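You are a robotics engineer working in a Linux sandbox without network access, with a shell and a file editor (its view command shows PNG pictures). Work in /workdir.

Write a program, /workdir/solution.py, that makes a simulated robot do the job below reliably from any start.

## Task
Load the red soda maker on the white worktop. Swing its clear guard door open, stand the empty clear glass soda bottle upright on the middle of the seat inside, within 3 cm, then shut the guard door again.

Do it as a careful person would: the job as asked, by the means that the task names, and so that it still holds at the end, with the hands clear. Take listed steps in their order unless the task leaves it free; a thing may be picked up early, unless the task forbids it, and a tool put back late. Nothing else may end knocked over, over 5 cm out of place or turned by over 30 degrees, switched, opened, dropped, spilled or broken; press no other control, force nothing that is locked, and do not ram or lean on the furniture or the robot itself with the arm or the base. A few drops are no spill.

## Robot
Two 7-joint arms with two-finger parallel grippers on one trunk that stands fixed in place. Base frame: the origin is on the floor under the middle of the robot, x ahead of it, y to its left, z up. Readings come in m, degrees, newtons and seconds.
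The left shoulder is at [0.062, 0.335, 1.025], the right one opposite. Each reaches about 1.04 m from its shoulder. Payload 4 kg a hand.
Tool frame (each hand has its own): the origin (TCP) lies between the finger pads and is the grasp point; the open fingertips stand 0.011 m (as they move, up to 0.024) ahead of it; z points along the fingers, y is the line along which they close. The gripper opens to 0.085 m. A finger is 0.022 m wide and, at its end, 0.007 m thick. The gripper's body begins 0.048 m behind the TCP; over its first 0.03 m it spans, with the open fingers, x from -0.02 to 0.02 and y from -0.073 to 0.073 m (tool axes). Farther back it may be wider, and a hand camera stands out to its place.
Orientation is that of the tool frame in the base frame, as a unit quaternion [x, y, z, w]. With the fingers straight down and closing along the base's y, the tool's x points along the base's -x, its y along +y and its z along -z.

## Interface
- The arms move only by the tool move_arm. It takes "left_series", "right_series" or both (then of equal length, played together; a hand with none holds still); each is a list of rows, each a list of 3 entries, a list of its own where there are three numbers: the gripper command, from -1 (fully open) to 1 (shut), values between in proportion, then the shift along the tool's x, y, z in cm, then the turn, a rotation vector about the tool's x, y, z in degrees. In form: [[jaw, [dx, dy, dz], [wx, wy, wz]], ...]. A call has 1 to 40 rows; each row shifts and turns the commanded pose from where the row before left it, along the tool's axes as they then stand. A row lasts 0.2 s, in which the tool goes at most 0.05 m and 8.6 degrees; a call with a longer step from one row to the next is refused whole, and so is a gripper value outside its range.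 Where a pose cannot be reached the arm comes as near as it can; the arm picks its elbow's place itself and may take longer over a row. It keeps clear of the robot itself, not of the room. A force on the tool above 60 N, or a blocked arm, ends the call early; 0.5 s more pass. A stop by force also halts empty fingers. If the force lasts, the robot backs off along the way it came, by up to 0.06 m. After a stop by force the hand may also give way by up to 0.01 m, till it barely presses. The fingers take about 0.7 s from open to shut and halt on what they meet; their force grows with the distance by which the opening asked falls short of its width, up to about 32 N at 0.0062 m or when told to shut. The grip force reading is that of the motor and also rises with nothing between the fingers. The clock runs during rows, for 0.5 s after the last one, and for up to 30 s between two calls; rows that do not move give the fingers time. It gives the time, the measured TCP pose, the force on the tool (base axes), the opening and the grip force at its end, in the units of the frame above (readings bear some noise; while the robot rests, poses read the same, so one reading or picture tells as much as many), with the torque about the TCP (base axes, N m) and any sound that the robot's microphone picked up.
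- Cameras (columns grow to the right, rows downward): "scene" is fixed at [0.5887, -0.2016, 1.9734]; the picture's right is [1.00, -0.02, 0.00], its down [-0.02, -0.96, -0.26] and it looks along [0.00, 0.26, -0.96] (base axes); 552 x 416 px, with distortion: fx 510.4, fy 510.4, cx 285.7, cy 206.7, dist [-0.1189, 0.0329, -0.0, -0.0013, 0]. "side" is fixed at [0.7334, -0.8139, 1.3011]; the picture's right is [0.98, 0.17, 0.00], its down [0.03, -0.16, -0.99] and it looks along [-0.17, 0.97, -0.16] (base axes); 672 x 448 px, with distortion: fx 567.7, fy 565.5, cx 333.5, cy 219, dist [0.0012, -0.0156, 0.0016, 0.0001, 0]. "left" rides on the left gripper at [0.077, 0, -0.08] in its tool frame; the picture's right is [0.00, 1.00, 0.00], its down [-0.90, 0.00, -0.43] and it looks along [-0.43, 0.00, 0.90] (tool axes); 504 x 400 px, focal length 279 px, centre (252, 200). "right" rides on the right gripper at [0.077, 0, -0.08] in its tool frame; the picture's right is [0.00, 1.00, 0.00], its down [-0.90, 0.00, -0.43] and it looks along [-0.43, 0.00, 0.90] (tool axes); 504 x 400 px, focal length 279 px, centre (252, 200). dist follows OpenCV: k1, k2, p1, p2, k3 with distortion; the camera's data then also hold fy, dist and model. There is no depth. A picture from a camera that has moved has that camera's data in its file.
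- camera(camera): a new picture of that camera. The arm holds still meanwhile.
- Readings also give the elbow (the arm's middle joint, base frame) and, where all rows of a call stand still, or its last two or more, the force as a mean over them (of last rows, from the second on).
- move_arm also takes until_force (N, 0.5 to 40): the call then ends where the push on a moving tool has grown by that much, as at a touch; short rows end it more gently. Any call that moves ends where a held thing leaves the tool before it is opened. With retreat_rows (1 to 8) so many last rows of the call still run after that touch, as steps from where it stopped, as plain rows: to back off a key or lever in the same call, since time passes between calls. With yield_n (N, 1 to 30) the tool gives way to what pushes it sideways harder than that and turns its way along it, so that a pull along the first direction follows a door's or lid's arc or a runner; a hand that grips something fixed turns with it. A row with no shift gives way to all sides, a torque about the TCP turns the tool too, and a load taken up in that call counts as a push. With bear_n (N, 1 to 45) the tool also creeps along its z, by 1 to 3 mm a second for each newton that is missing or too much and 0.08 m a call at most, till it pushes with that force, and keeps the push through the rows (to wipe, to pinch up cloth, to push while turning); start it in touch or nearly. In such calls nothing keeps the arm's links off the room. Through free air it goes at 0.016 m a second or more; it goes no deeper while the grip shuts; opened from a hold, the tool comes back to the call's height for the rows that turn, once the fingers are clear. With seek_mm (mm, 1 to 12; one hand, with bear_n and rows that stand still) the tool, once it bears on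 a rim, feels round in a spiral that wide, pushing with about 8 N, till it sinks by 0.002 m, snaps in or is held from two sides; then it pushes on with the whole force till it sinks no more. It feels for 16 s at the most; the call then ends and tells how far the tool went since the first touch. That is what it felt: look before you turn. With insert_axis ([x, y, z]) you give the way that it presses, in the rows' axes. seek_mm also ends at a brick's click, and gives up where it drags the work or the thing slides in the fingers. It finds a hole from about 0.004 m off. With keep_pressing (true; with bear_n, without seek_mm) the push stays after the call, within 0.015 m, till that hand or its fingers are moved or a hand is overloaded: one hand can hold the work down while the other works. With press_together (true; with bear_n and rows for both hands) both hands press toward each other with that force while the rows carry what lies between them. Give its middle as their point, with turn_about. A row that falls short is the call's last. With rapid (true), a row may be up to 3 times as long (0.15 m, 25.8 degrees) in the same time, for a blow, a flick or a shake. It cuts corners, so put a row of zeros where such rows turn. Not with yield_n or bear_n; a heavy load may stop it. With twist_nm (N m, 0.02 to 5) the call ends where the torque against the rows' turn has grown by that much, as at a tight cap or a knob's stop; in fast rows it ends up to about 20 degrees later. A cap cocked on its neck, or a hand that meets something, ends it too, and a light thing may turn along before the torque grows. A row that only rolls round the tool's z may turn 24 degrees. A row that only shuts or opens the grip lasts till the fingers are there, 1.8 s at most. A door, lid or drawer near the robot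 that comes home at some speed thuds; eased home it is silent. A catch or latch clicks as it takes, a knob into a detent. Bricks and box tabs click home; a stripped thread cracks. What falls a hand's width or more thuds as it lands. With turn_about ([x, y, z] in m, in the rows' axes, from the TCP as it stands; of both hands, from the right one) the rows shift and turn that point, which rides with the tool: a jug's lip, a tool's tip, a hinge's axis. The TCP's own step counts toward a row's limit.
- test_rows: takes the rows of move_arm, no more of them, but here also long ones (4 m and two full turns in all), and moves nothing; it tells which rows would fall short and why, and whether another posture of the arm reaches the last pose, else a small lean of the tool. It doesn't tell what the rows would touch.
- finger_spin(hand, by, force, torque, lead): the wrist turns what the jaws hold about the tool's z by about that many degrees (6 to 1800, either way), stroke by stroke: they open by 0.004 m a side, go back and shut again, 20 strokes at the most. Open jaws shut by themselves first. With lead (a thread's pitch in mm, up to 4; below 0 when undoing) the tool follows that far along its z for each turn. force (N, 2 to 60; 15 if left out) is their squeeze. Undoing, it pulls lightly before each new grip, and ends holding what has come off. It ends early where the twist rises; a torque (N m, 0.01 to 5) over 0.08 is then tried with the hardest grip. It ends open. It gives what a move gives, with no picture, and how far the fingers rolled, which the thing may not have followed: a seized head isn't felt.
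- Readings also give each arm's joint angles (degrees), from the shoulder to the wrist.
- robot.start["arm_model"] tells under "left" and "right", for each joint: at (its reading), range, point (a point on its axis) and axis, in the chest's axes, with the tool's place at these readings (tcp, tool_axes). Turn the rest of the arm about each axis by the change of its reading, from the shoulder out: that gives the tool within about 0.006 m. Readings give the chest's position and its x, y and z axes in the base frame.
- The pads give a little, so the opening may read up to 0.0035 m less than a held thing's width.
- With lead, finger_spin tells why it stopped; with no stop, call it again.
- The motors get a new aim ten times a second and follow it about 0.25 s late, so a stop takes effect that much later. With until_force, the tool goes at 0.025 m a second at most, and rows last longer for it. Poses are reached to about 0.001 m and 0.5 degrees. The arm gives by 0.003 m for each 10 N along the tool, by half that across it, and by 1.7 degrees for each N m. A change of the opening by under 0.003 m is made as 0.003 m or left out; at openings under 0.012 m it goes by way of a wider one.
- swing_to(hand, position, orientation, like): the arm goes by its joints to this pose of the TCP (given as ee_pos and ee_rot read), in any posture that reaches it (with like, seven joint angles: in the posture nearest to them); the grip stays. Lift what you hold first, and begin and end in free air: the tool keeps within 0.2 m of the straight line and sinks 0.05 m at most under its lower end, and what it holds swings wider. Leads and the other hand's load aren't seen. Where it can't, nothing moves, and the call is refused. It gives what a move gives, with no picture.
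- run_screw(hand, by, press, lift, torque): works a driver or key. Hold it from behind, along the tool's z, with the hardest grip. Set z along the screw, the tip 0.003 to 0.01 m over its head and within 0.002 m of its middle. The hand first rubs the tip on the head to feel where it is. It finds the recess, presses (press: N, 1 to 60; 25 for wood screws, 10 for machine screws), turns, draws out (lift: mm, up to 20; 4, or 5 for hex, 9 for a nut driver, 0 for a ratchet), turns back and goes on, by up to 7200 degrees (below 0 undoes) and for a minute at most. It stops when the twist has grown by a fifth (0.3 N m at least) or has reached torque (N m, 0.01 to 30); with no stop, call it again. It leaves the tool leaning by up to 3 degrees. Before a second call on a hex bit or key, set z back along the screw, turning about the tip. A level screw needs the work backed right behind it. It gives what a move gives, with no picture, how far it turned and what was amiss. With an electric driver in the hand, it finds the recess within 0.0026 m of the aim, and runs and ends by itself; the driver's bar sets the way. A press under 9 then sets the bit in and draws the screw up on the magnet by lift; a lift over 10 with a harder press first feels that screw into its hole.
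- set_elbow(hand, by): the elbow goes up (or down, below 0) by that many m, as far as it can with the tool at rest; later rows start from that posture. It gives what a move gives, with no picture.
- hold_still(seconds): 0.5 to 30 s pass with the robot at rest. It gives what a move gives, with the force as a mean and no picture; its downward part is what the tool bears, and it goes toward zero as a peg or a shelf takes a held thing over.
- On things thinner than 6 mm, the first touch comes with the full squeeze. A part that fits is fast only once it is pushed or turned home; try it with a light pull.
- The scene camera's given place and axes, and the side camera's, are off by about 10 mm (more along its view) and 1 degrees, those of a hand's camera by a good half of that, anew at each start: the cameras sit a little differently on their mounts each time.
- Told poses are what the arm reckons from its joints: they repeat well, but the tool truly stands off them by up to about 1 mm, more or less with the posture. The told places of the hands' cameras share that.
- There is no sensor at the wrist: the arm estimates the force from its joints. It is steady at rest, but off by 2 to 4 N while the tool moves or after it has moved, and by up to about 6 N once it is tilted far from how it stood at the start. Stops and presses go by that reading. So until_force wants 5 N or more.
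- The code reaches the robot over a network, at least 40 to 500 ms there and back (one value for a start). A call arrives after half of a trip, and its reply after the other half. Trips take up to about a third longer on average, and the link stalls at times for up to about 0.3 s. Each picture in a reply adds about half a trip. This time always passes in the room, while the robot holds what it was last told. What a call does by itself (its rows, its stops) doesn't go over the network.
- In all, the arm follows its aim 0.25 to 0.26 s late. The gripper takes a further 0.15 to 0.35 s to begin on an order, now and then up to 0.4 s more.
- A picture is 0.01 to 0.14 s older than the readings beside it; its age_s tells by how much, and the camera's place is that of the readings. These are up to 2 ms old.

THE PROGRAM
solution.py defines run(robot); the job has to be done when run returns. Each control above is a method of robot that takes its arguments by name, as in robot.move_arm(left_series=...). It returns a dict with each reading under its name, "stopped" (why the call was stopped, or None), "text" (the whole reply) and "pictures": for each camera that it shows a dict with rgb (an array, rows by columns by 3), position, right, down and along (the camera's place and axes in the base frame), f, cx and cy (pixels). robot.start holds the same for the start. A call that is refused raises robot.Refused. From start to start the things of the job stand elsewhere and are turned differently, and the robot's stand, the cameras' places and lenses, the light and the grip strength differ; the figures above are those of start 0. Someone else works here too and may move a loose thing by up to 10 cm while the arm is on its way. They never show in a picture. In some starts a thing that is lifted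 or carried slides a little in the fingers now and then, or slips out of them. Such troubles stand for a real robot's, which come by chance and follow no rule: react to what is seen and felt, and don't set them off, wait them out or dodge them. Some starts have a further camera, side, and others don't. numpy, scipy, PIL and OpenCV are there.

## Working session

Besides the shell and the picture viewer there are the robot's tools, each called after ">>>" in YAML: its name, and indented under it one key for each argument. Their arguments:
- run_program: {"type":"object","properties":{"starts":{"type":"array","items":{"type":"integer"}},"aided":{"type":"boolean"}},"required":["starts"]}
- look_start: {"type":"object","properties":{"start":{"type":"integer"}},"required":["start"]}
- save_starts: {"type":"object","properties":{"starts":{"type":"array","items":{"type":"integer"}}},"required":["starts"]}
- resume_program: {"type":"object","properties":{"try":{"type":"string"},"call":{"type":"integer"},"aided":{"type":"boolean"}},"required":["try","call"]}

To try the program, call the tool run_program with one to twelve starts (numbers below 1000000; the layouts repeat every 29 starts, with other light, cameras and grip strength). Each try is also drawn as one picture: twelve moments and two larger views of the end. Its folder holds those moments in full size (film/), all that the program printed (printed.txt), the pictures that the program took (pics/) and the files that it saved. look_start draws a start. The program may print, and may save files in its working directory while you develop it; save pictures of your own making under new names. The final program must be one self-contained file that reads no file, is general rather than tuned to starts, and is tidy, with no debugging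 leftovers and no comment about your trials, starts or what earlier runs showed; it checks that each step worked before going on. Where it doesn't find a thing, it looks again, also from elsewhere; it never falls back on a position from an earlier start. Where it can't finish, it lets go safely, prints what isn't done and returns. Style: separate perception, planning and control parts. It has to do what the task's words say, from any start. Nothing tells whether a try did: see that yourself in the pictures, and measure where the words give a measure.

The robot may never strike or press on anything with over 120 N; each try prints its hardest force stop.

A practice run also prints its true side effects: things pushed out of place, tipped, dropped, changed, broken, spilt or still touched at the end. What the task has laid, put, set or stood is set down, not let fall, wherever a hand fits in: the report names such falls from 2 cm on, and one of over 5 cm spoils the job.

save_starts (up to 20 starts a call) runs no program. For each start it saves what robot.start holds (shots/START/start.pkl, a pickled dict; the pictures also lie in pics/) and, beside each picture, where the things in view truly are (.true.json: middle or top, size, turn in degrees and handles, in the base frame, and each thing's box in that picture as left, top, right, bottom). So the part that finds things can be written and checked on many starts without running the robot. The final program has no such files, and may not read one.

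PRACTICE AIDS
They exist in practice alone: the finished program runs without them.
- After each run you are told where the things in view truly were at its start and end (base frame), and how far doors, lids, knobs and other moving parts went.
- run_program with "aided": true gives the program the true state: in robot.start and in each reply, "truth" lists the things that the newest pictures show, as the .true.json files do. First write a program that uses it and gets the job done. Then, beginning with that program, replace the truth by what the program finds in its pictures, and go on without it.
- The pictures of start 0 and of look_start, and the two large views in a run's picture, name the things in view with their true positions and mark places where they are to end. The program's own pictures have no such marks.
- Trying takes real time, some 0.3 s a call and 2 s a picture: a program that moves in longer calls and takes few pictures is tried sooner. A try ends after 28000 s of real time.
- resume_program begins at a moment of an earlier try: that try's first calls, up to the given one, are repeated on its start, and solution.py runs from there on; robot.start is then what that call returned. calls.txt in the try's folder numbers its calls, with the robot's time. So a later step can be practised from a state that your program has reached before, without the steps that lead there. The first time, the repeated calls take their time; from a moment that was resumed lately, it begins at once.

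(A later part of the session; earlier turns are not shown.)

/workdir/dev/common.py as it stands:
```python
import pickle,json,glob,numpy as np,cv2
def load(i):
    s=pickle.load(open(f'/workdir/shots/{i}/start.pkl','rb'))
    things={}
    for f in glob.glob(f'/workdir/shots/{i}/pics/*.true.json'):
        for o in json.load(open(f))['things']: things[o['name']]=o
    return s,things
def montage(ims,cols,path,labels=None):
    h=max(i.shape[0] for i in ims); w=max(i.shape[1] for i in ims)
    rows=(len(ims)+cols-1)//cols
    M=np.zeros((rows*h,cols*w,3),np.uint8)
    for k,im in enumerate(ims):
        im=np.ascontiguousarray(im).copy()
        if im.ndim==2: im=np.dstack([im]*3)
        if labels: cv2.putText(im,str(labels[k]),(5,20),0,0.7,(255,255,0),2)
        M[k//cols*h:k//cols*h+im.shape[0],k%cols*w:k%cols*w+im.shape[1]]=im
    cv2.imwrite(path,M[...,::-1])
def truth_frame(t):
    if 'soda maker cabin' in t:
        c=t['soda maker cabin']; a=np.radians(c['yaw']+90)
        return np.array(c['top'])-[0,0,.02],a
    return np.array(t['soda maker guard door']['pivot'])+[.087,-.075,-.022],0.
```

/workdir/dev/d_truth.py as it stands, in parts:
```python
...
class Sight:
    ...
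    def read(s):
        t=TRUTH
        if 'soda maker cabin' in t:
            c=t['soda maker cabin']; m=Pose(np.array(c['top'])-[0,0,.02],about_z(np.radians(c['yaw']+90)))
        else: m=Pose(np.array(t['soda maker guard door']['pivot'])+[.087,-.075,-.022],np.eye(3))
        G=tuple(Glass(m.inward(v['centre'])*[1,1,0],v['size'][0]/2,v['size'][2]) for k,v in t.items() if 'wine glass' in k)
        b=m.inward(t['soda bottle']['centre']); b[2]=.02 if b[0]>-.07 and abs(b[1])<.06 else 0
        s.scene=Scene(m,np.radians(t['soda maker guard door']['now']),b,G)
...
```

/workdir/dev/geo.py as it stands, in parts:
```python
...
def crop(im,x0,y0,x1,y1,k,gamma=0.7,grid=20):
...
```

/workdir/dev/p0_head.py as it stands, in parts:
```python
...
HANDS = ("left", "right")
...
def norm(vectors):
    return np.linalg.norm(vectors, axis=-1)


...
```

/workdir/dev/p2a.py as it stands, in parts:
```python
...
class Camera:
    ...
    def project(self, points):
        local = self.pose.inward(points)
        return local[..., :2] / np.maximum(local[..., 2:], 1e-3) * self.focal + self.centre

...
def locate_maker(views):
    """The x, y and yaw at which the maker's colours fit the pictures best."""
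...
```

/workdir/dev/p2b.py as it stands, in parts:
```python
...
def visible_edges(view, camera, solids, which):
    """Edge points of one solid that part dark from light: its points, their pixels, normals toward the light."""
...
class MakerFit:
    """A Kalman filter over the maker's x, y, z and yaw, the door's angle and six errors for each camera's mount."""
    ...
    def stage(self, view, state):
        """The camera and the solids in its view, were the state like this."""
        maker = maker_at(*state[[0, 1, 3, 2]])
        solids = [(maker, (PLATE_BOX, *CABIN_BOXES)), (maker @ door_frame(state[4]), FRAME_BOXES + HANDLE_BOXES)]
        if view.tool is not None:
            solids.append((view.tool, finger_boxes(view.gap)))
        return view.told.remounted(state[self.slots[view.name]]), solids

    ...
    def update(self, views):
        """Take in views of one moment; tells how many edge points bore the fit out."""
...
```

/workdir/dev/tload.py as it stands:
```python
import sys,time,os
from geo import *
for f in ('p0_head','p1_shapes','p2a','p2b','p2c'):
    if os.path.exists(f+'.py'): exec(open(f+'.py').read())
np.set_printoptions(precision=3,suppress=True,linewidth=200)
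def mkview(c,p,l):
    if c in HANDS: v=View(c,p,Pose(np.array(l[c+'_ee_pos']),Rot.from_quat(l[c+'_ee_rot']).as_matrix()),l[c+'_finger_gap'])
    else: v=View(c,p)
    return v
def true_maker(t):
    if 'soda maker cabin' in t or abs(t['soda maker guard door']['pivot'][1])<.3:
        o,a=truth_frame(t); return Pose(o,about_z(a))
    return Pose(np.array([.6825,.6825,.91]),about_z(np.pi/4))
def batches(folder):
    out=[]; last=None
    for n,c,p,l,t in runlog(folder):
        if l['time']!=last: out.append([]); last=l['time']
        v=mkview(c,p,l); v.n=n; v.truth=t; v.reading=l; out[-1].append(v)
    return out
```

View /workdir/start0/pics/000_side.png

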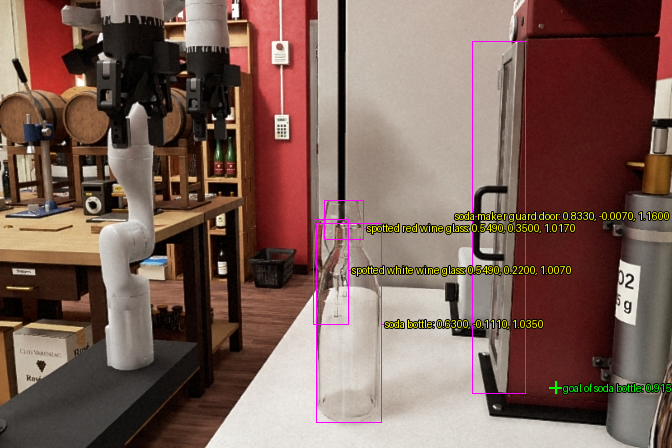

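View /workdir/start0/pics/000_scene.png

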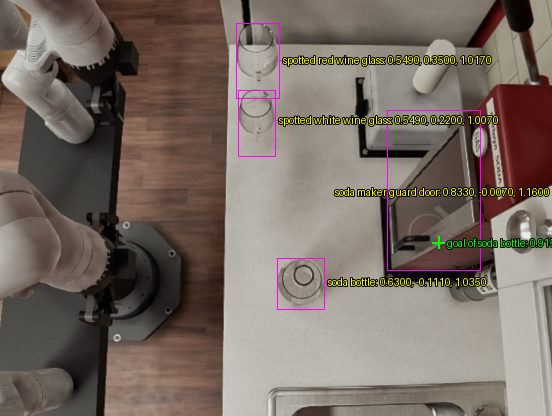

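```bash
cd /workdir/dev; time python t2.py '00[89]*' 2>&1 | cut -c1-170
```

```text
/workdir/runs/008_start0
   7 scrilesi 601 [-4.2 -1.3 -0.9] 0.14 door 0.1 [-4.2 -1.6 -0.9] door 0.0/0.0 66.3 next 7.3 1.0s
   17 le 54 [-1.8 -0.7 -0.3] 0.14 door 0.2 [-2.1 -0.9 -0.3]  0.1s
   29 le 98 [-0.8 -0.9  0.2] 0.04 door 0.3 [-0.5 -0.3  0.2]  0.1s
   33 scrilesi 381 [-0.4 -1.2 -0.2] -0.02 door -0.1 [-0.4 -1.3 -0.2] door 106.5/106.0 22.1 next 16.2 1.0s
   78 scrilesi 407 [-0.5 -0.9  0. ] -0.21 door -0.5 [-0.6 -1.2  0. ] door 105.0/106.0 21.7 next 15.1 1.0s
   89 le 109 [-0.7 -0.7  0.2] -0.16 door -0.0 [-0.4 -0.2  0.2]  0.1s
   101 le 67 [-0.7 -1.4  0. ] -0.1 door 0.8 [-2.8 -0.7  0. ]  0.1s
   107 scrilesi 593 [-1.  -1.1  0.3] -0.11 door 0.2 [-1.5 -0.8  0.3] door 0.0/0.0 64.0 next 7.9 1.0s
/workdir/runs/008_start3
   7 scrilesi 514 [10.  -2.4  0.5] 0.1 door 1.0 [ 7.6 -1.9  0.5] door 0.0/0.0 68.4 next 9.1 1.0s
   40 scrilesi 544 [ 2.2 -9.6 -0.2] -0.5 door 0.2 [ 1.1 -8.3 -0.2] door 0.0/0.0 67.1 next 8.6 1.0s
   51 le 24 [ 4.4 -6.2 -0.6] -0.38 door 0.1 [ 3.7 -5.3 -0.6]  0.1s
   63 le 114 [ 3.8 -5.1 -1.2] -0.3 door 0.2 [ 4.8 -3.6 -1.2]  0.1s
   67 scrilesi 404 [ 3.2 -5.8 -0.6] -0.28 door 0.2 [ 4.2 -4.4 -0.6] door 105.0/105.7 21.3 next 14.0 1.0s
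   112 scrilesi 444 [ 2.5 -7.2  0. ] -0.29 door 0.4 [ 3.7 -5.3  0. ] door 106.5/105.7 19.7 next 18.6 1.0s
   122 le 119 [ 2.7 -4.5 -0.5] -0.31 door 0.3 [ 4.  -2.7 -0.5]  0.1s
   134 le 67 [ 4.  -3.7 -1.1] -0.23 door 0.9 [ 1.6 -2.6 -1.1]  0.1s
   140 scrilesi 583 [ 3.1 -5.6 -0.8] -0.24 door 0.1 [ 2.5 -5.  -0.8] door 0.0/0.0 69.3 next 9.5 1.0s
/workdir/runs/009_start28
   7 scrile 399 [-4.9 -1.1  0.3] 0.0 door 0.2 [-5.3 -1.   0.3] door 0.0/0.0 50.8 next 13.9 0.8s
   16 le 62 [-2.2  0.   0.5] 0.01 door 0.0 [-2.1 -0.   0.5]  0.1s
   27 le 126 [-1.8 -0.1  1.2] -0.02 door 0.2 [-1.4  0.4  1.2]  0.1s
   31 scrile 331 [-0.8 -0.7  0.6] -0.03 door 0.2 [-0.4 -0.1  0.6] door 106.5/106.1 22.1 next 13.4 0.8s
   80 scrile 335 [-0.7 -1.   0.1] -0.08 door 0.2 [-0.3 -0.4  0.1] door 105.0/106.1 21.6 next 12.7 0.8s
   107 scrile 342 [-1.  -0.4  0.2] -0.17 door -0.1 [-0.8 -0.1  0.2] door 105.0/106.1 21.9 next 11.8 0.7s
   134 scrile 347 [-1.1 -0.3  0.2] -0.21 door -0.2 [-0.7  0.1  0.2] door 105.0/106.1 22.1 next 11.2 0.7s
   161 scrile 350 [-1.  -0.2  0.1] -0.21 door -0.3 [-0.8  0.   0.1] door 105.0/106.1 22.2 next 11.7 0.8s
   188 scrile 356 [-1.  -0.2  0.1] -0.23 door -0.2 [-0.7  0.1  0.1] door 105.0/106.1 22.1 next 10.9 0.8s
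   215 scrile 360 [-0.9 -0.2  0. ] -0.23 door -0.3 [-0.7  0.1  0. ] door 105.0/106.1 22.3 next 11.4 0.8s
/workdir/runs/009_start34
   7 scrilesi 438 [ 3.6 -3.9  0.4] 0.23 door 1.1 [ 1.3 -3.7  0.4] door 3.0/0.0 46.7 next 10.8 1.0s
   17 le 63 [4.3 0.2 0. ] 0.44 door 1.0 [ 2.4 -0.1  0. ]  0.1s
   29 le 102 [4.3 0.1 0. ] 0.32 door 0.3 [ 3.8 -0.5  0. ]  0.1s
   33 scrilesi 340 [3.3 0.3 0.2] 0.25 door 0.4 [3.2 0.3 0.2] door 105.0/105.3 21.1 next 14.2 1.0s
   78 scrilesi 318 [2.9 2.1 0.7] 0.32 door 0.3 [2.5 1.6 0.7] door 105.0/105.3 19.8 next 13.2 1.0s
   88 le 113 [2.5 0.9 0.7] 0.24 door 0.2 [2.1 0.5 0.7]  0.1s
   100 le 53 [2.1 1.8 0.9] 0.27 door 0.7 [0.8 1.6 0.9]  0.1s
   104 scrilesi 443 [2.4 1.4 0.9] 0.3 door 1.0 [0.4 1.3 0.9] door 1.5/0.0 48.4 next 11.3 1.0s
/workdir/runs/009_start35
   13 scrilesi 589 [-1.3 -0.9 -0.5] 0.25 door -0.2 [-0.6 -1.6 -0.5] door 0.0/0.0 66.3 next 21.4 1.0s
   23 le 70 [-2.4 -0.1 -0.6] 0.25 door -0.0 [-2.  -0.7 -0.6]  0.1s
   35 le 122 [-1.3 -0.5 -0.3] 0.13 door 0.5 [-1.   0.1 -0.3]  0.1s
   39 scrilesiscrilesi 967 [-0.8 -0.6 -1. ] 0.05 door 0.3 [-0.6 -0.3 -1. ] door 103.5/105.1 71.2 next 28.4 2.0s
   54 scrilesi 319 [-1.5 -0.4 -0.6] 0.01 door 0.3 [-1.2  0.2 -0.6] door 105.0/105.1 21.1 next 3.9 1.0s
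   59 scrilesi 306 [-1.6 -0.4 -0.1] -0.01 door 0.4 [-1.1  0.5 -0.1] door 105.0/105.1 18.5 next 3.8 1.0s
   89 scrilesi 477 [-1.7 -0.4 -0.5] -0.05 door 0.1 [-1.4  0.  -0.5] door 103.5/105.1 36.6 next 15.0 1.0s
   99 le 113 [-1.3 -0.5 -0.2] -0.07 door 0.2 [-0.9  0.1 -0.2]  0.1s
   111 le 70 [-1.7 -0.3 -0.6] -0.02 door 1.5 [-5.2  0.8 -0.6]  0.1s
   115 scrilesi 629 [-1.6 -0.6 -0.4] -0.01 door 0.2 [-2.  -0.5 -0.4] door 0.0/0.0 68.4 next 17.0 1.0s
/workdir/runs/009_start38
   7 scrilesi 594 [-3.4  0.3  1.2] -0.03 door 0.1 [-3.7  0.4  1.2] door 0.0/0.0 56.0 next 16.1 0.9s
   17 le 49 [-1.7  0.5  1.5] 0.02 door -0.0 [-1.6  0.4  1.5]  0.1s
   29 le 110 [-1.5  1.   2.2] -0.02 door 0.2 [-1.2  1.5  2.2]  0.1s
   33 scrilesi 460 [-2.1  0.7  2.3] -0.03 door 0.2 [-1.7  1.2  2.3] door 106.5/106.1 35.0 next 14.7 1.0s
   78 scrilesi 466 [-2.8  0.7  2.6] -0.07 door 0.2 [-2.3  1.5  2.6] door 106.5/106.1 33.7 next 16.0 0.9s
   88 le 103 [-1.8  1.   3. ] -0.07 door 0.2 [-1.5  1.6  3. ]  0.1s
   100 le 55 [-2.1  0.4  2.9] -0.06 door 0.1 [-2.3  0.6  2.9]  0.1s
   105 scrilesi 607 [-2.2  0.7  2.7] -0.05 door 0.1 [-2.5  0.8  2.7] door 0.0/0.0 59.9 next 15.9 1.0s
/workdir/runs/009_start41
   7 scrilesi 563 [ 2.2 -4.7  0.6] 0.0 door 0.1 [ 2.  -4.6  0.6] door 0.0/0.0 71.2 next 8.8 1.0s
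   17 le 49 [ 5.2 -0.7  0.2] 0.34 door 0.5 [ 4.5 -1.1  0.2]  0.1s
   29 le 91 [ 3.9 -1.2  0.1] 0.22 door 0.4 [ 3.8 -1.2  0.1]  0.1s
   33 scrilesi 420 [ 4.3 -1.2 -0.3] 0.16 door 0.2 [ 4.2 -1.3 -0.3] door 106.5/105.8 28.6 next 13.7 1.0s
   78 scrilesi 443 [ 0.7  0.2 -0.2] -0.04 door -0.1 [ 0.6  0.1 -0.2] door 106.5/105.8 28.0 next 13.2 1.0s
   108 scrilesi 435 [ 0.5  0.3 -0.2] -0.08 door -0.3 [ 0.3 -0.  -0.2] door 106.5/105.8 27.9 next 13.0 0.9s
   138 scrilesi 430 [ 0.4  0.2 -0.2] -0.08 door -0.3 [ 0.2 -0.1 -0.2] door 106.5/105.8 28.0 next 13.5 0.9s
   168 scrilesi 431 [ 0.3  0.3 -0.2] -0.09 door -0.4 [ 0.1 -0.1 -0.2] door 106.5/105.8 27.9 next 13.1 0.9s
   198 scrilesi 430 [ 0.2  0.3 -0.3] -0.09 door -0.4 [-0.1 -0.1 -0.3] door 106.5/105.8 28.0 next 13.4 1.0s
   228 scrilesi 438 [ 0.1  0.3 -0.2] -0.1 door -0.4 [-0.  -0.1 -0.2] door 106.5/105.8 27.9 next 13.2 1.0s
/workdir/runs/009_start45
   10 scrile 310 [11.   4.5  1.9] 0.25 door 1.4 [8.  4.9 1.9] door 1.5/0.0 36.5 next 10.2 0.8s
   19 le 39 [4.7 0.2 2.1] 0.15 door 0.8 [3.  0.4 2.1]  0.1s
   30 le 114 [3.2 0.  2.4] 0.11 door 0.0 [ 2.9 -0.3  2.4]  0.1s
   34 scrile 299 [2.6 0.6 2.5] -0.02 door -0.1 [2.6 0.6 2.5] door 106.5/105.8 18.6 next 13.3 0.7s
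   81 scrile 310 [1.8 0.4 1.6] -0.07 door -0.2 [1.8 0.4 1.6] door 106.5/105.8 18.5 next 14.4 0.7s
   90 le 113 [ 1.4 -0.4  1.6] 0.0 door 0.0 [ 1.4 -0.4  1.6]  0.1s
   101 le 71 [1.5 0.4 1.6] 0.06 door 0.2 [1.1 0.4 1.6]  0.1s
   106 scrile 362 [1.3 0.1 1.7] 0.01 door 0.6 [-0.   0.5  1.7] door 1.5/0.0 40.1 next 9.8 0.7s
/workdir/runs/009_start46
   7 scrilesi 608 [0.8 0.2 0.6] 0.26 door 0.2 [ 0.6 -0.2  0.6] door 0.0/0.0 70.9 next 9.3 0.9s
   40 scrilesi 567 [ 1.3 -1.   1.2] 0.1 door 0.3 [ 0.6 -1.   1.2] door 0.0/0.0 69.1 next 12.8 0.9s
   50 le 63 [ 0.5 -0.2  0.9] 0.02 door 0.3 [-0.1 -0.   0.9]  0.1s
   62 le 110 [ 0.6 -0.2  0.8] 0.02 door 0.3 [0.9 0.3 0.8]  0.1s
   66 scrilesi 430 [ 1.  -0.5  0.9] 0.05 door 0.1 [ 1.  -0.5  0.9] door 105.0/105.4 32.6 next 16.6 0.9s
   111 scrilesi 432 [ 0.6 -0.8  0.7] -0.01 door -0.1 [ 0.6 -0.9  0.7] door 105.0/105.4 32.6 next 14.5 0.9s
/workdir/runs/009_start48
   7 scrile 246 [12.3 -1.5 -0.6] 5.32 door 0.8 [ 16.3 -12.2  -0.6] door 0.0/0.0 11.8 next 8.0 0.8s
   16 le 17 [ 9.8  0.9 -0.7] 5.14 door 0.6 [14.4 -9.6 -0.7]  0.1s
   27 le 19 [10.5  0.7 -0.5] 4.97 door 0.9 [ -0.3 -15.8  -0.5]  0.1s
   31 scrile 155 [ 9.6  0.7 -0.5] 4.51 door 1.4 [  0.3 -13.   -0.5] door 6.0/105.3 11.7 next 4.3 0.7s
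   73 scrile 168 [11.1 -0.2 -1.1] 3.97 door 1.1 [  2.7 -12.5  -1.1] door 10.5/105.3 11.8 next 6.8 0.8s
   82 le 25 [11.  -0.6 -1.4] 4.18 door 1.3 [  2.4 -13.3  -1.4]  0.1s
   93 le 10 [ 9.3 -0.8 -1.2] 4.17 door 1.0 [11.5 -9.  -1.2]  0.1s
   99 scrile 277 [ 9.7 -1.1 -1. ] 4.07 door 1.4 [10.9 -8.9 -1. ] door 1.5/0.0 19.5 next 13.5 0.7s
/workdir/runs/009_start51
   7 scrilesi 666 [ 2.8 -4.8  1.1] -0.23 door 0.1 [ 2.3 -4.3  1.1] door 0.0/0.0 74.7 next 17.0 1.0s
   40 scrilesi 654 [ 1.1 -2.3  1.4] -0.08 door 0.2 [ 0.6 -2.   1.4] door 0.0/0.0 75.0 next 17.5 0.9s
   50 le 66 [ 0.1 -1.4  1.1] -0.13 door 0.2 [-0.4 -1.   1.1]  0.1s
   62 le 111 [ 0.  -1.5  0.9] -0.1 door 0.2 [ 0.5 -0.8  0.9]  0.1s
   66 scrilesi 557 [ 0.5 -1.7  0.9] -0.15 door 0.1 [ 1.  -1.   0.9] door 106.5/106.3 31.9 next 14.8 0.9s
   111 scrilesi 568 [ 0.1 -1.1  1.2] -0.25 door -0.2 [ 0.5 -0.7  1.2] door 106.5/106.3 30.3 next 14.7 0.9s
   121 le 119 [-0.5 -0.6  1.2] -0.18 door 0.0 [0.1 0.1 1.2]  0.1s
   133 le 78 [-0.1 -1.6  0.6] -0.14 door 0.7 [-1.8 -0.9  0.6]  0.1s
   138 scrilesi 659 [-0.1 -1.5  1.1] -0.11 door 0.2 [-0.7 -1.1  1.1] door 0.0/0.0 75.2 next 15.6 1.0s
/workdir/runs/009_start54
   7 scrilesi 732 [ 1.7 -0.9  1.1] 0.11 door 0.2 [ 1.4 -1.   1.1] door 1.5/0.0 72.5 next 13.8 1.0s
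   17 le 63 [-0.5 -0.3  1.4] 0.06 door 0.0 [-0.5 -0.4  1.4]  0.1s
   29 le 107 [-0.4 -0.1  1.6] 0.06 door 0.4 [-0.1  0.4  1.6]  0.1s
   33 scrilesi 580 [-0.1 -0.2  1.4] -0.01 door 0.1 [0.  0.1 1.4] door 105.0/105.8 33.1 next 16.0 1.0s
   78 scrilesi 575 [-0.4 -1.7  1.1] -0.12 door 0.1 [ 0.  -1.1  1.1] door 106.5/105.9 32.2 next 14.8 1.0s
   88 le 104 [-0.6 -0.8  1.1] -0.11 door 0.1 [-0.2 -0.1  1.1]  0.1s
   100 le 76 [-0.1 -1.4  1. ] -0.06 door 1.1 [-2.8 -0.6  1. ]  0.1s
   105 scrilesi 718 [-0.3 -1.3  1.2] -0.06 door 0.2 [-0.9 -1.   1.2] door 0.0/0.0 72.3 next 16.1 0.9s
real	1m34.897s
user	1m33.360s
sys	0m1.803s
```

```bash
cd /workdir/dev; cat > t3.py <<'E'
exec(open('tload.py').read())
def overlay(F,v,k=2,gamma=.7):
    cam,solids=F.stage(v,F.state)
    im=cv2.resize((255*(v.rgb/255)**gamma).astype(np.uint8),None,fx=k,fy=k,interpolation=cv2.INTER_CUBIC)
    for w in range(len(solids)):
        _,px,n=visible_edges(v,cam,solids,w)
        for p in px: cv2.circle(im,tuple(np.round((p+.5)*k-.5).astype(int)),1,[(0,255,0),(0,255,255),(255,255,0)][w],-1)
    return im
if __name__=='__main__':
    B=batches('/workdir/runs/'+sys.argv[1]); m=true_maker(B[0][0].truth)
    g=locate_maker(B[0]); print(g,m.pos,np.arctan2(m.rot[1,0],m.rot[0,0]))
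    F=MakerFit([v.name for v in B[0]],*g)
    print(F.update(B[1]),F.state[:5],F.state[5:].reshape(-1,6))
    montage([overlay(F,v) for v in B[1]],2,'../view/a.png')
E
python t3.py 009_start48
```

```text
DEV colour score 41.2
(np.float64(0.9159999999999999), np.float64(0.014000000000001137), np.float64(0.11344640137963141)) [0.915 0.    0.91 ] 0.0
246.96858518995572 [ 0.927 -0.001  0.909  0.093  0.015] [[-0.001 -0.001 -0.005  0.009 -0.001 -0.007]
 [ 0.001  0.002 -0.003  0.001 -0.004  0.004]
 [ 0.     0.003 -0.001 -0.001 -0.004 -0.006]]
```

View /workdir/view/a.png

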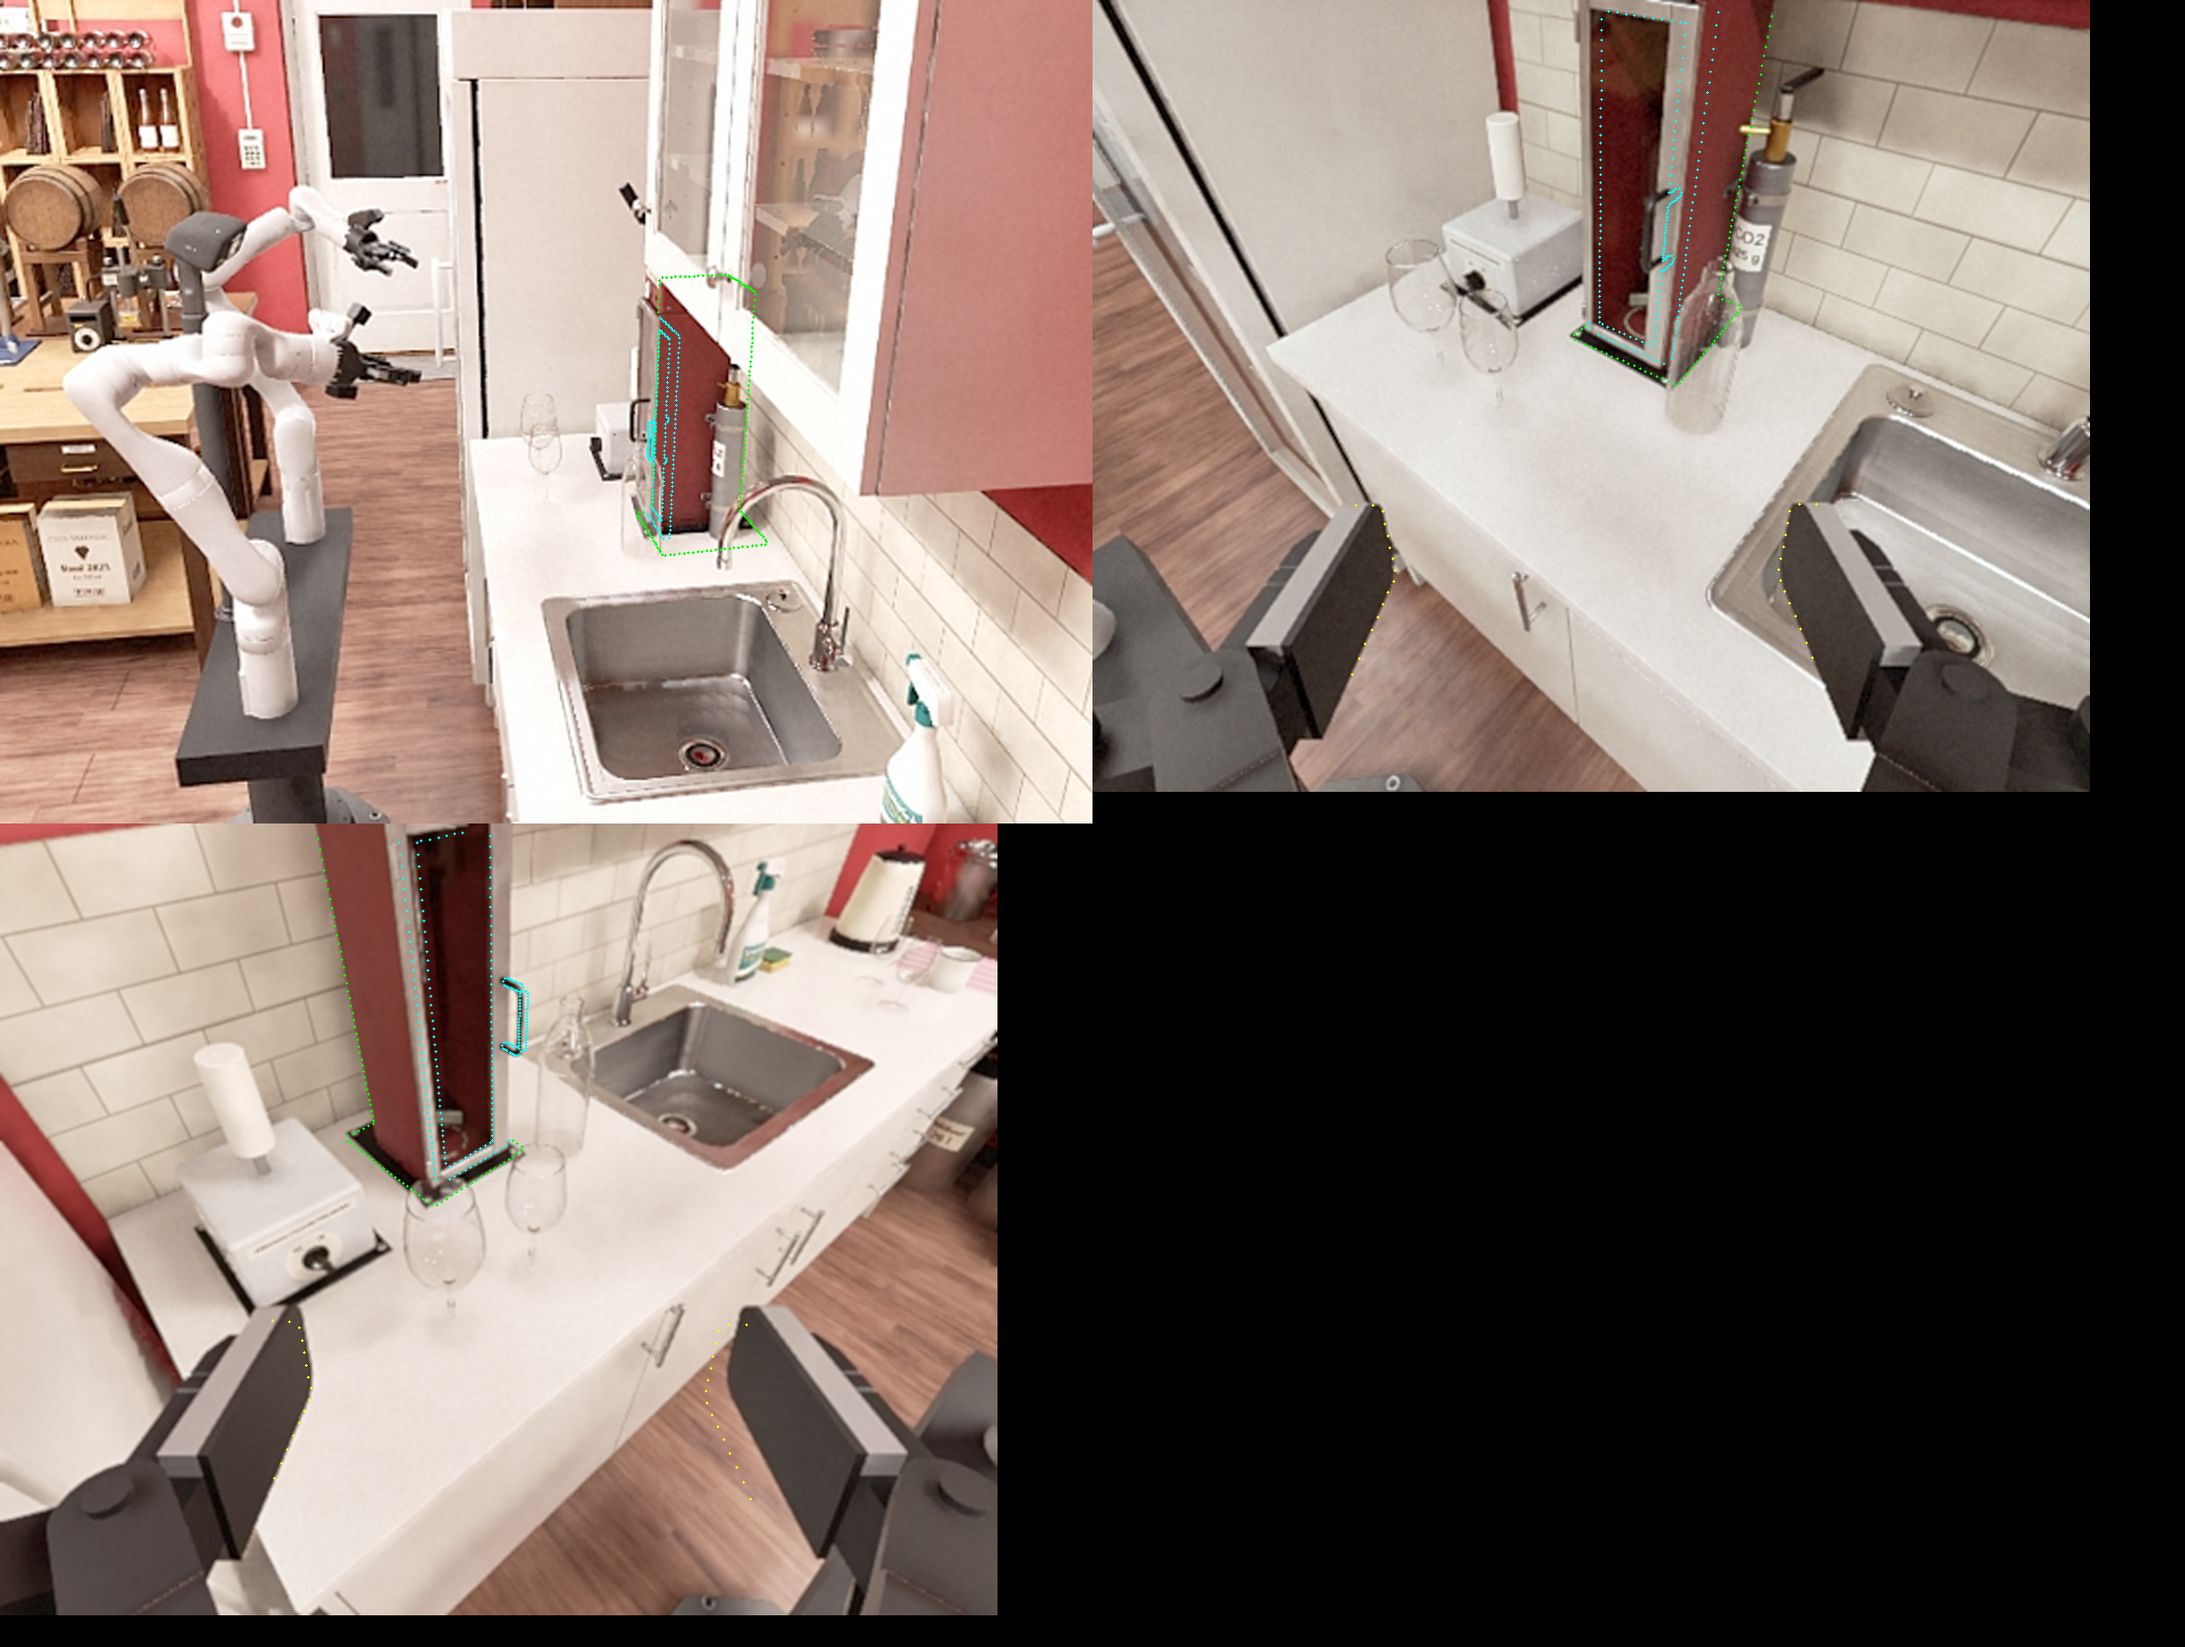

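```bash
cd /workdir/dev; (python tplan.py $(seq 0 14) > /tmp/tp1.txt 2>&1 &) ; python tplan.py $(seq 15 28) > /tmp/tp2.txt 2>&1; sleep 20; cat /tmp/tp1.txt /tmp/tp2.txt | sed 's/array//g' | cut -c1-150
```

```text
0 [-0.285 -0.111  0.   ]
   rest 0 0.73 left [ -1 -24  43  90 -53  92  72]  0.1s
   rest 0 0.74 right [  6 -27  44  90 -49  88  69]  0.1s
   open 0 3.30 left [ 52  24  44  67 -37  44  25] via 105 -30 -35 35 4.9s
   load 0 5.22 right [ 28  -1 -26 118 -82 -53  63]  (([-0.218, -0.057,  0.012]), ([-0.15 , -0.003,  0.012])) 0 0 10 0.085 4.5s
   shut 0 3.19 left [ 18   4  25  87 -46  51  58] via 0 -35 0 35 4.0s
1 [-0.251 -0.072  0.   ]
   rest 0 0.74 left [  0 -24  43  90 -53  92  73]  0.0s
   rest 0 0.75 right [-16 -25  33  93 -55  90  71]  0.0s
   open 0 3.79 left [ 57  30  50  72 -61  29  43] via 105 -30 -35 25 5.7s
   load 0 5.07 right [-108  -82  -33  111 -113   78   38] via (([-0.201, -0.037,  0.012]), ([-0.15 , -0.003,  0.012])) 0 0 10 0.085 4.8s
   shut 0 3.92 left [ 42   9  49  96 -74  43  81] via 0 -35 -10 25 6.3s
2 [-0.266 -0.082  0.   ]
   rest 0 0.73 left [ -1 -24  43  90 -53  92  72]  0.0s
   rest 0 0.73 right [  6 -27  44  90 -49  88  69]  0.0s
   open 0 3.30 left [ 55  24  48  67 -40  45  27] via 105 -30 -35 35 5.4s
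   load 0 5.16 right [-105  -88  -21  114 -107   87   30] via (([-0.208, -0.042,  0.012]), ([-0.15 , -0.003,  0.012])) 0 0 10 0.085 5.3s
   shut 0 3.20 left [ 18   4  24  87 -46  51  58] via 0 -35 0 35 3.8s
3 [-0.142  0.117  0.   ]
   rest 0 0.73 left [ -1 -24  43  90 -53  92  72]  0.1s
   rest 0 0.75 right [  6 -27  44  90 -49  88  69]  0.0s
   clear 0 1.02 right [  49   24   42   91 -114   41  108]  (([-0.21 , -0.05 ,  0.012]), ([-0.15 , -0.17 ,  0.012])) 45 30 10 0.085 4.8s
   open 0 3.31 left [ 59  26  57  67 -47  48  31] via 105 -30 -35 35 6.6s
   load 0 5.07 right [ 14   7 -17 110 -64 -34  56]  (([-0.17 , -0.09 ,  0.012]), ([-0.15 , -0.003,  0.012])) 0 0 10 0.085 3.5s
   shut 0 3.19 left [ 15   4  21  87 -45  51  58] via 0 -35 0 35 4.3s
4 [-0.363 -0.098  0.   ]
   rest 0 0.76 left [ -1 -24  43  90 -53  92  72]  0.1s
   rest 0 0.74 right [  6 -27  44  90 -49  88  69]  0.0s
   open 0 3.30 left [ 52  24  44  67 -37  44  25] via 105 -30 -35 35 4.9s
   load 0 5.30 left [ 27  -3 -30 120 -62 -30  52]  (([-0.257, -0.05 ,  0.012]), ([-0.15 , -0.003,  0.012])) -30 0 10 0.085 5.4s
   shut 0 3.19 left [ 20   4  26  87 -46  52  58] via 0 -35 0 35 4.3s
5 [-0.186 -0.221  0.   ]
   rest 0 0.75 left [ -1 -24  43  90 -53  92  72]  0.0s
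   rest 0 0.73 right [  6 -27  44  90 -49  88  69]  0.0s
   open 0 3.30 left [ 52  24  44  67 -37  44  25] via 105 -30 -35 35 4.9s
   load 0 5.39 right [ 15   0  -8 118 -56 -28  48]  (([-0.17 , -0.13 ,  0.012]), ([-0.15 , -0.003,  0.012])) 0 0 10 0.085 7.2s
   shut 0 3.19 left [ 27   4  34  87 -47  52  59] via 0 -35 0 35 3.8s
6 [-0.38   0.086  0.   ]
   rest 0 1.41 left [-23 -15 -51  85  57  87 -74]  0.1s
   rest 0 1.30 right [ 98 -61  31  71  15  92  24]  0.0s
   open 0 3.38 left [ 12   1   6  90  49  58 -66]  105 0 -35 35 3.2s
   load 0 5.78 left [-133  -91  -22   83  -30   96  -23] via (([-0.27 ,  0.03 ,  0.012]), ([-0.15 , -0.003,  0.012])) 60 0 10 0.085 14.3s
   shut 0 3.91 left [ 22 -42  47 101  15  55  20]  0 -35 0 35 4.3s
7 [-0.316 -0.134  0.   ]
   rest 0 0.84 left [ 39 -42  39  90 -19  70  43]  0.0s
   rest 0 0.75 right [ -9 -27  35  93 -51  86  68]  0.1s
   open 0 3.72 left [ 54  29  44  72 -56  27  41]  105 -30 -35 25 6.5s
   load 0 5.16 right [-104  -75  -30  123 -108   83   53] via (([-0.233, -0.068,  0.012]), ([-0.15 , -0.003,  0.012])) 0 0 10 0.085 6.1s
   shut 0 4.00 left [ 39   9  45  96 -73  42  81] via 0 -35 -10 25 5.3s
8 [-0.23  -0.067  0.   ]
   rest 0 0.75 left [ -1 -24  43  90 -53  92  72]  0.0s
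   rest 0 0.74 right [  6 -27  44  90 -49  88  69]  0.1s
   clear 0 0.84 right [  19    7   27  111 -100   54  116]  (([-0.2  , -0.119,  0.012]), ([-0.17 , -0.17 ,  0.012])) 45 30 10 0.085 3.8s
   open 0 3.30 left [ 52  24  44  67 -37  44  25] via 105 -30 -35 35 4.9s
   load 0 5.09 right [ 11   5 -21 112 -66 -36  57]  (([-0.17 , -0.17 ,  0.012]), ([-0.15 , -0.003,  0.012])) 0 0 10 0.085 3.8s
   shut 0 3.20 left [ 29   4  36  88 -47  52  59] via 0 -35 0 35 4.1s
9 [-0.399  0.05   0.   ]
   rest 0 0.73 left [ -7 -24  39  91 -54  91  72]  0.1s
   rest 0 0.75 right [ -5 -25  39  91 -53  90  71]  0.0s
   open 0 3.43 left [ 37  29  25  55 -29  46  20] via 105 -30 -35 35 5.7s
   load 0 5.56 right [  6   8 -68 114 -79 -61  65]  (([-0.275,  0.024,  0.012]), ([-0.15 , -0.003,  0.012])) 15 0 10 0.085 12.3s
   shut 0 3.27 left [ 11  11  19  79 -47  53  58] via 0 -35 -20 35 4.6s
10 [-0.237 -0.243  0.   ]
   rest 0 0.75 left [-10 -27  35  93 -52  87  69]  0.1s
   rest 0 0.72 right [  6 -26  44  90 -50  89  70]  0.0s
   open 0 3.34 left [ 52  29  50  61 -34  45  15]  105 -20 -35 35 4.4s
   load 0 5.26 left [-112  -92  -17   80 -126   79    1] via (([-0.194, -0.123,  0.012]), ([-0.15 , -0.003,  0.012])) -15 0 10 0.085 7.0s
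   shut 0 3.21 left [  8  12  24  78 -53  60  65] via 0 -35 0 35 4.1s
11 [-0.29  -0.095  0.   ]
   rest 0 0.75 left [-10 -27  35  93 -52  87  69]  0.0s
   rest 0 0.73 right [  6 -26  44  90 -50  89  70]  0.1s
   open 0 3.34 left [ 52  29  50  61 -34  45  15]  105 -20 -35 35 4.6s
   load 0 5.28 left [-105  -91  -15   72  -89   85  -19] via (([-0.22 , -0.049,  0.012]), ([-0.15 , -0.003,  0.012])) 15 0 10 0.085 6.0s
   shut 0 3.21 left [  1  12  16  78 -50  58  63]  0 -35 0 35 2.1s
12 [-0.302 -0.107  0.   ]
   rest 0 0.73 left [ -1 -24  43  90 -53  92  72]  0.0s
   rest 0 0.74 right [  6 -27  44  90 -49  88  69]  0.0s
   open 0 3.30 left [ 52  24  44  66 -37  44  25] via 105 -30 -35 35 5.2s
   load 0 5.45 right [ 15  -2 -41 119 -84 -55  64]  (([-0.27 , -0.09 ,  0.012]), ([-0.15 , -0.003,  0.012])) 0 0 10 0.085 9.3s
   shut 0 3.19 left [ 17   4  24  87 -46  51  58] via 0 -35 0 35 4.1s
13 [-0.204 -0.269  0.   ]
   rest 0 0.74 left [ -1 -24  43  90 -53  92  72]  0.0s
   rest 0 0.73 right [  6 -27  44  90 -49  88  69]  0.1s
   open 0 3.30 left [ 52  24  44  67 -37  44  25] via 105 -30 -35 35 4.9s
   load 0 5.41 right [ 18   3 -16 114 -79 -50  63]  (([-0.19 , -0.19 ,  0.012]), ([-0.15 , -0.003,  0.012])) -15 0 10 0.085 7.6s
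   shut 0 3.20 left [ 14   4  21  87 -45  51  58] via 0 -35 0 35 4.2s
14 [-0.254 -0.172  0.   ]
   rest 0 0.73 left [ -1 -24  43  90 -53  92  72]  0.1s
   rest 0 0.74 right [  6 -27  44  90 -49  88  69]  0.1s
   open 0 3.30 left [ 52  24  44  66 -37  44  25] via 105 -30 -35 35 5.0s
   load 0 5.12 right [ 13  -5 -25 121 -73 -38  59]  (([-0.202, -0.087,  0.012]), ([-0.15 , -0.003,  0.012])) 0 0 10 0.085 4.4s
   shut 0 3.20 left [ 29   4  37  88 -47  52  59] via 0 -35 0 35 4.2s
15 [-0.325  0.02   0.   ]
   rest 0 0.75 left [ -7 -24  39  91 -54  91  72]  0.1s
   rest 0 0.74 right [ -6 -25  39  91 -53  90  71]  0.0s
   open 0 3.44 left [ 38  29  28  55 -31  46  21] via 105 -30 -35 35 4.2s
   load 0 5.28 right [-106  -87  -21  114 -120   95   34] via (([-0.237,  0.009,  0.012]), ([-0.15 , -0.003,  0.012])) 15 0 10 0.085 6.4s
   shut 0 3.26 left [ 22  12  33  79 -52  56  60] via 0 -35 -20 35 4.2s
16 [-0.23  -0.137  0.   ]
   rest 0 1.21 left [ 90 -61  11  88  42  84 -11]  0.1s
   rest 0 0.73 right [-12 -24  36  92 -55  92  72]  0.0s
   open 0 3.34 left [ 44  26  11  57  14  44 -22]  105 -20 -35 35 4.9s
   load 0 5.07 right [-103  -72  -39  120 -111   73   56] via (([-0.19 , -0.07 ,  0.012]), ([-0.15 , -0.003,  0.012])) 0 0 10 0.085 5.0s
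   shut 0 3.72 left [ 41   4  41  88 -43  47  51]  0 -35 -10 35 4.8s
17 [-0.22   0.161  0.   ]
   rest 0 0.72 left [ -1 -24  43  90 -53  92  72]  0.0s
   rest 0 0.74 right [  6 -27  44  90 -49  88  69]  0.0s
   clear 0 0.96 right [  38   23   30   91 -104   53  108]  (([-0.19 , -0.09 ,  0.012]), ([-0.15 , -0.17 ,  0.012])) 60 30 10 0.085 3.7s
   open 0 3.30 left [ 56  25  52  67 -43  46  29] via 105 -30 -35 35 6.4s
   load 0 5.09 right [ 21   7  -9 110 -64 -33  56]  (([-0.17 , -0.09 ,  0.012]), ([-0.15 , -0.003,  0.012])) 0 0 10 0.085 3.3s
   shut 0 3.20 left [ 14   4  21  87 -45  51  58] via 0 -35 0 35 4.1s
18 [-0.306 -0.171  0.   ]
   rest 0 0.74 left [  0 -24  43  90 -53  92  73]  0.0s
   rest 0 0.74 right [-16 -25  33  93 -55  90  71]  0.1s
   open 0 3.79 left [ 54  29  44  72 -56  27  41] via 105 -30 -35 25 8.1s
   load 0 5.11 right [-112  -87  -21  115 -100   83   30] via (([-0.228, -0.087,  0.012]), ([-0.15 , -0.003,  0.012])) -15 0 10 0.085 4.9s
   shut 0 3.90 left [ 31   8  36  96 -71  40  80] via 0 -35 -10 25 6.0s
19 [-0.12  -0.158  0.   ]
   rest 0 0.73 left [ -1 -24  43  90 -53  92  72]  0.0s
   rest 0 0.72 right [  6 -27  44  90 -49  88  69]  0.0s
   open 0 3.30 left [ 52  24  44  67 -37  44  25] via 105 -30 -35 35 4.9s
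   load 0 5.15 right [ 17  11 -13 105 -65 -34  58]  (([-0.17 , -0.07 ,  0.012]), ([-0.15 , -0.003,  0.012])) 0 0 10 0.085 3.6s
   shut 0 3.19 left [ 18   4  25  87 -46  51  58] via 0 -35 0 35 4.0s
20 [-0.31   0.037  0.   ]
   rest 0 0.72 left [ -1 -24  43  90 -53  92  72]  0.0s
   rest 0 0.75 right [  6 -27  44  90 -49  88  69]  0.0s
   open 0 3.30 left [ 56  25  51  67 -43  46  29] via 105 -30 -35 35 3.3s
   load 0 5.24 left [ 31  -6 -18 123 -71 -36  58]  (([-0.23 ,  0.017,  0.012]), ([-0.15 , -0.003,  0.012])) -15 0 10 0.085 4.2s
   shut 0 3.19 left [ 18   4  24  87 -46  51  58] via 0 -35 0 35 4.2s
21 [-0.13  -0.158  0.   ]
   rest 0 0.75 left [ -7 -24  39  91 -54  91  72]  0.0s
   rest 0 0.74 right [ -6 -25  39  91 -53  90  71]  0.1s
   open 0 3.43 left [ 37  29  25  55 -29  46  20] via 105 -30 -35 35 5.7s
   load 0 5.37 right [ -8  21 -46  98 -64 -42  68]  (([-0.17 , -0.05 ,  0.012]), ([-0.15 , -0.003,  0.012])) 0 0 10 0.085 6.7s
   shut 0 3.26 left [ 20  12  30  79 -51  55  60] via 0 -35 -20 35 4.6s
22 [-0.292  0.113  0.   ]
   rest 0 0.74 left [ -1 -24  43  90 -53  92  72]  0.0s
   rest 0 0.74 right [  6 -27  44  90 -49  88  69]  0.0s
   clear 0 0.94 right [  37   11   29  105 -103   54  114]  (([-0.231, -0.029,  0.012]), ([-0.17 , -0.17 ,  0.012])) 60 30 10 0.085 6.6s
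   open 0 3.30 left [ 54  24  47  67 -39  45  27] via 105 -30 -35 35 6.4s
   load 0 5.10 right [  8   6 -25 112 -66 -36  57]  (([-0.17 , -0.17 ,  0.012]), ([-0.15 , -0.003,  0.012])) 0 0 10 0.085 3.8s
   shut 0 3.19 left [ 19   4  25  87 -46  51  58] via 0 -35 0 35 4.2s
23 [-0.352 -0.053  0.   ]
   rest 0 0.82 left [ 42 -42  41  89 -20  72  45] via 1.6s
   rest 0 0.73 right [ -5 -26  38  92 -52  88  70]  0.1s
   open 0 3.28 left [ 63  30  47  58 -18  45  -4] via 105 -20 -35 35 6.4s
   load 0 5.31 left [ 16  -1 -40 118 -60 -30  51]  (([-0.251, -0.028,  0.012]), ([-0.15 , -0.003,  0.012])) -30 0 10 0.085 6.0s
   shut 0 3.21 left [ 44   4  45  88 -43  47  52] via 0 -35 -10 35 4.2s
24 [-0.297 -0.197  0.   ]
   rest 0 0.77 left [ 16 -28  48  89 -46  87  68]  0.1s
   rest 0 0.87 right [ 26 -39  38  92 -27  71  49]  0.1s
   open 0 3.35 left [ 70  36  70  58 -41  50   7] via 105 -20 -35 35 6.7s
   load 0 5.36 left [ 40  21 -30  95 -69 -43  68] via (([-0.224, -0.1  ,  0.012]), ([-0.15 , -0.003,  0.012])) -30 0 10 0.085 7.5s
   shut 0 3.22 left [ 31   4  30  87 -41  46  50] via 0 -35 -10 35 4.6s
25 [-0.402  0.057  0.   ]
   rest 0 0.74 left [ -1 -24  43  90 -53  92  72]  0.0s
   rest 0 0.73 right [  6 -27  44  90 -49  88  69]  0.1s
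   open 0 3.30 left [ 52  24  44  67 -37  44  25] via 105 -30 -35 35 5.2s
   load 0 5.85 right [ 52 -11  -9 127 -68 -32  57]  (([-0.276,  0.027,  0.012]), ([-0.15 , -0.003,  0.012])) 30 0 10 0.085 15.1s
   shut 0 3.22 left [  6   4  11  87 -44  51  57] via 0 -35 0 35 2.6s
26 [-0.294 -0.049  0.   ]
   rest 0 0.74 left [ -1 -24  43  90 -53  92  72]  0.1s
   rest 0 0.73 right [  6 -27  44  90 -49  88  69]  0.1s
   open 0 3.30 left [ 55  24  48  67 -40  45  27] via 105 -30 -35 35 5.5s
   load 0 5.26 right [ 21  -6 -23 122 -66 -31  54]  (([-0.222, -0.026,  0.012]), ([-0.15 , -0.003,  0.012])) 15 0 10 0.085 5.2s
   shut 0 3.21 left [ 35   4  44  88 -48  53  60] via 0 -35 0 35 3.9s
27 [-0.317 -0.23   0.   ]
   rest 0 0.76 left [-10 -27  35  93 -52  87  69]  0.1s
   rest 0 0.74 right [  6 -26  44  90 -50  89  70]  0.1s
   open 0 3.34 left [ 52  29  50  61 -34  45  15]  105 -20 -35 35 4.4s
   load 0 5.20 left [-107  -92   -2   70 -109   91  -20] via (([-0.233, -0.116,  0.012]), ([-0.15 , -0.003,  0.012])) 0 0 10 0.085 6.6s
   shut 0 3.21 left [  8  12  24  78 -53  59  65] via 0 -35 0 35 3.8s
28 [-0.233 -0.142  0.   ]
   rest 0 0.75 left [ -7 -24  39  91 -54  91  72]  0.0s
   rest 0 0.73 right [ -5 -25  39  92 -53  90  71]  0.0s
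   open 0 3.44 left [ 37  29  26  55 -29  46  20] via 105 -30 -35 35 5.2s
   load 0 5.30 left [-118  -92    0   71 -120   89  -19] via (([-0.192, -0.072,  0.012]), ([-0.15 , -0.003,  0.012])) 0 0 10 0.085 6.6s
   shut 0 3.27 left [ 12  11  21  79 -48  53  58] via 0 -35 -20 35 4.7s
```

```bash
cd /workdir/dev; cat > t4.py <<'E'
exec(open('tload.py').read())
ims=[];lab=[]
for f in sys.argv[1:]:
    B=batches('/workdir/runs/'+f); k=0
    for b in B:
        for v in b:
            if v.name in HANDS and 'soda bottle' in v.truth and v.gap>.02:
                c=np.array(v.truth['soda bottle']['centre']); top=c+[0,0,.125]
                d=norm(top-v.tool.pos)
                if d<.2 and k<12:
                    k+=1
                    px=v.told.project(top).astype(int)
                    x0=int(np.clip(px[0]-90,0,504-180)); y0=int(np.clip(px[1]-70,0,400-180))
                    ims.append(crop(v.rgb.astype(np.uint8),x0,y0,x0+180,y0+180,1.6,grid=0)); lab.append(f[9:]+' %d'%v.n)
    while len(ims)%6: ims.append(ims[0]*0); lab.append('')
montage(ims,6,'../view/a.png',lab)
E
python t4.py 009_start34 009_start48 009_start41
```

```text
(no output)
```

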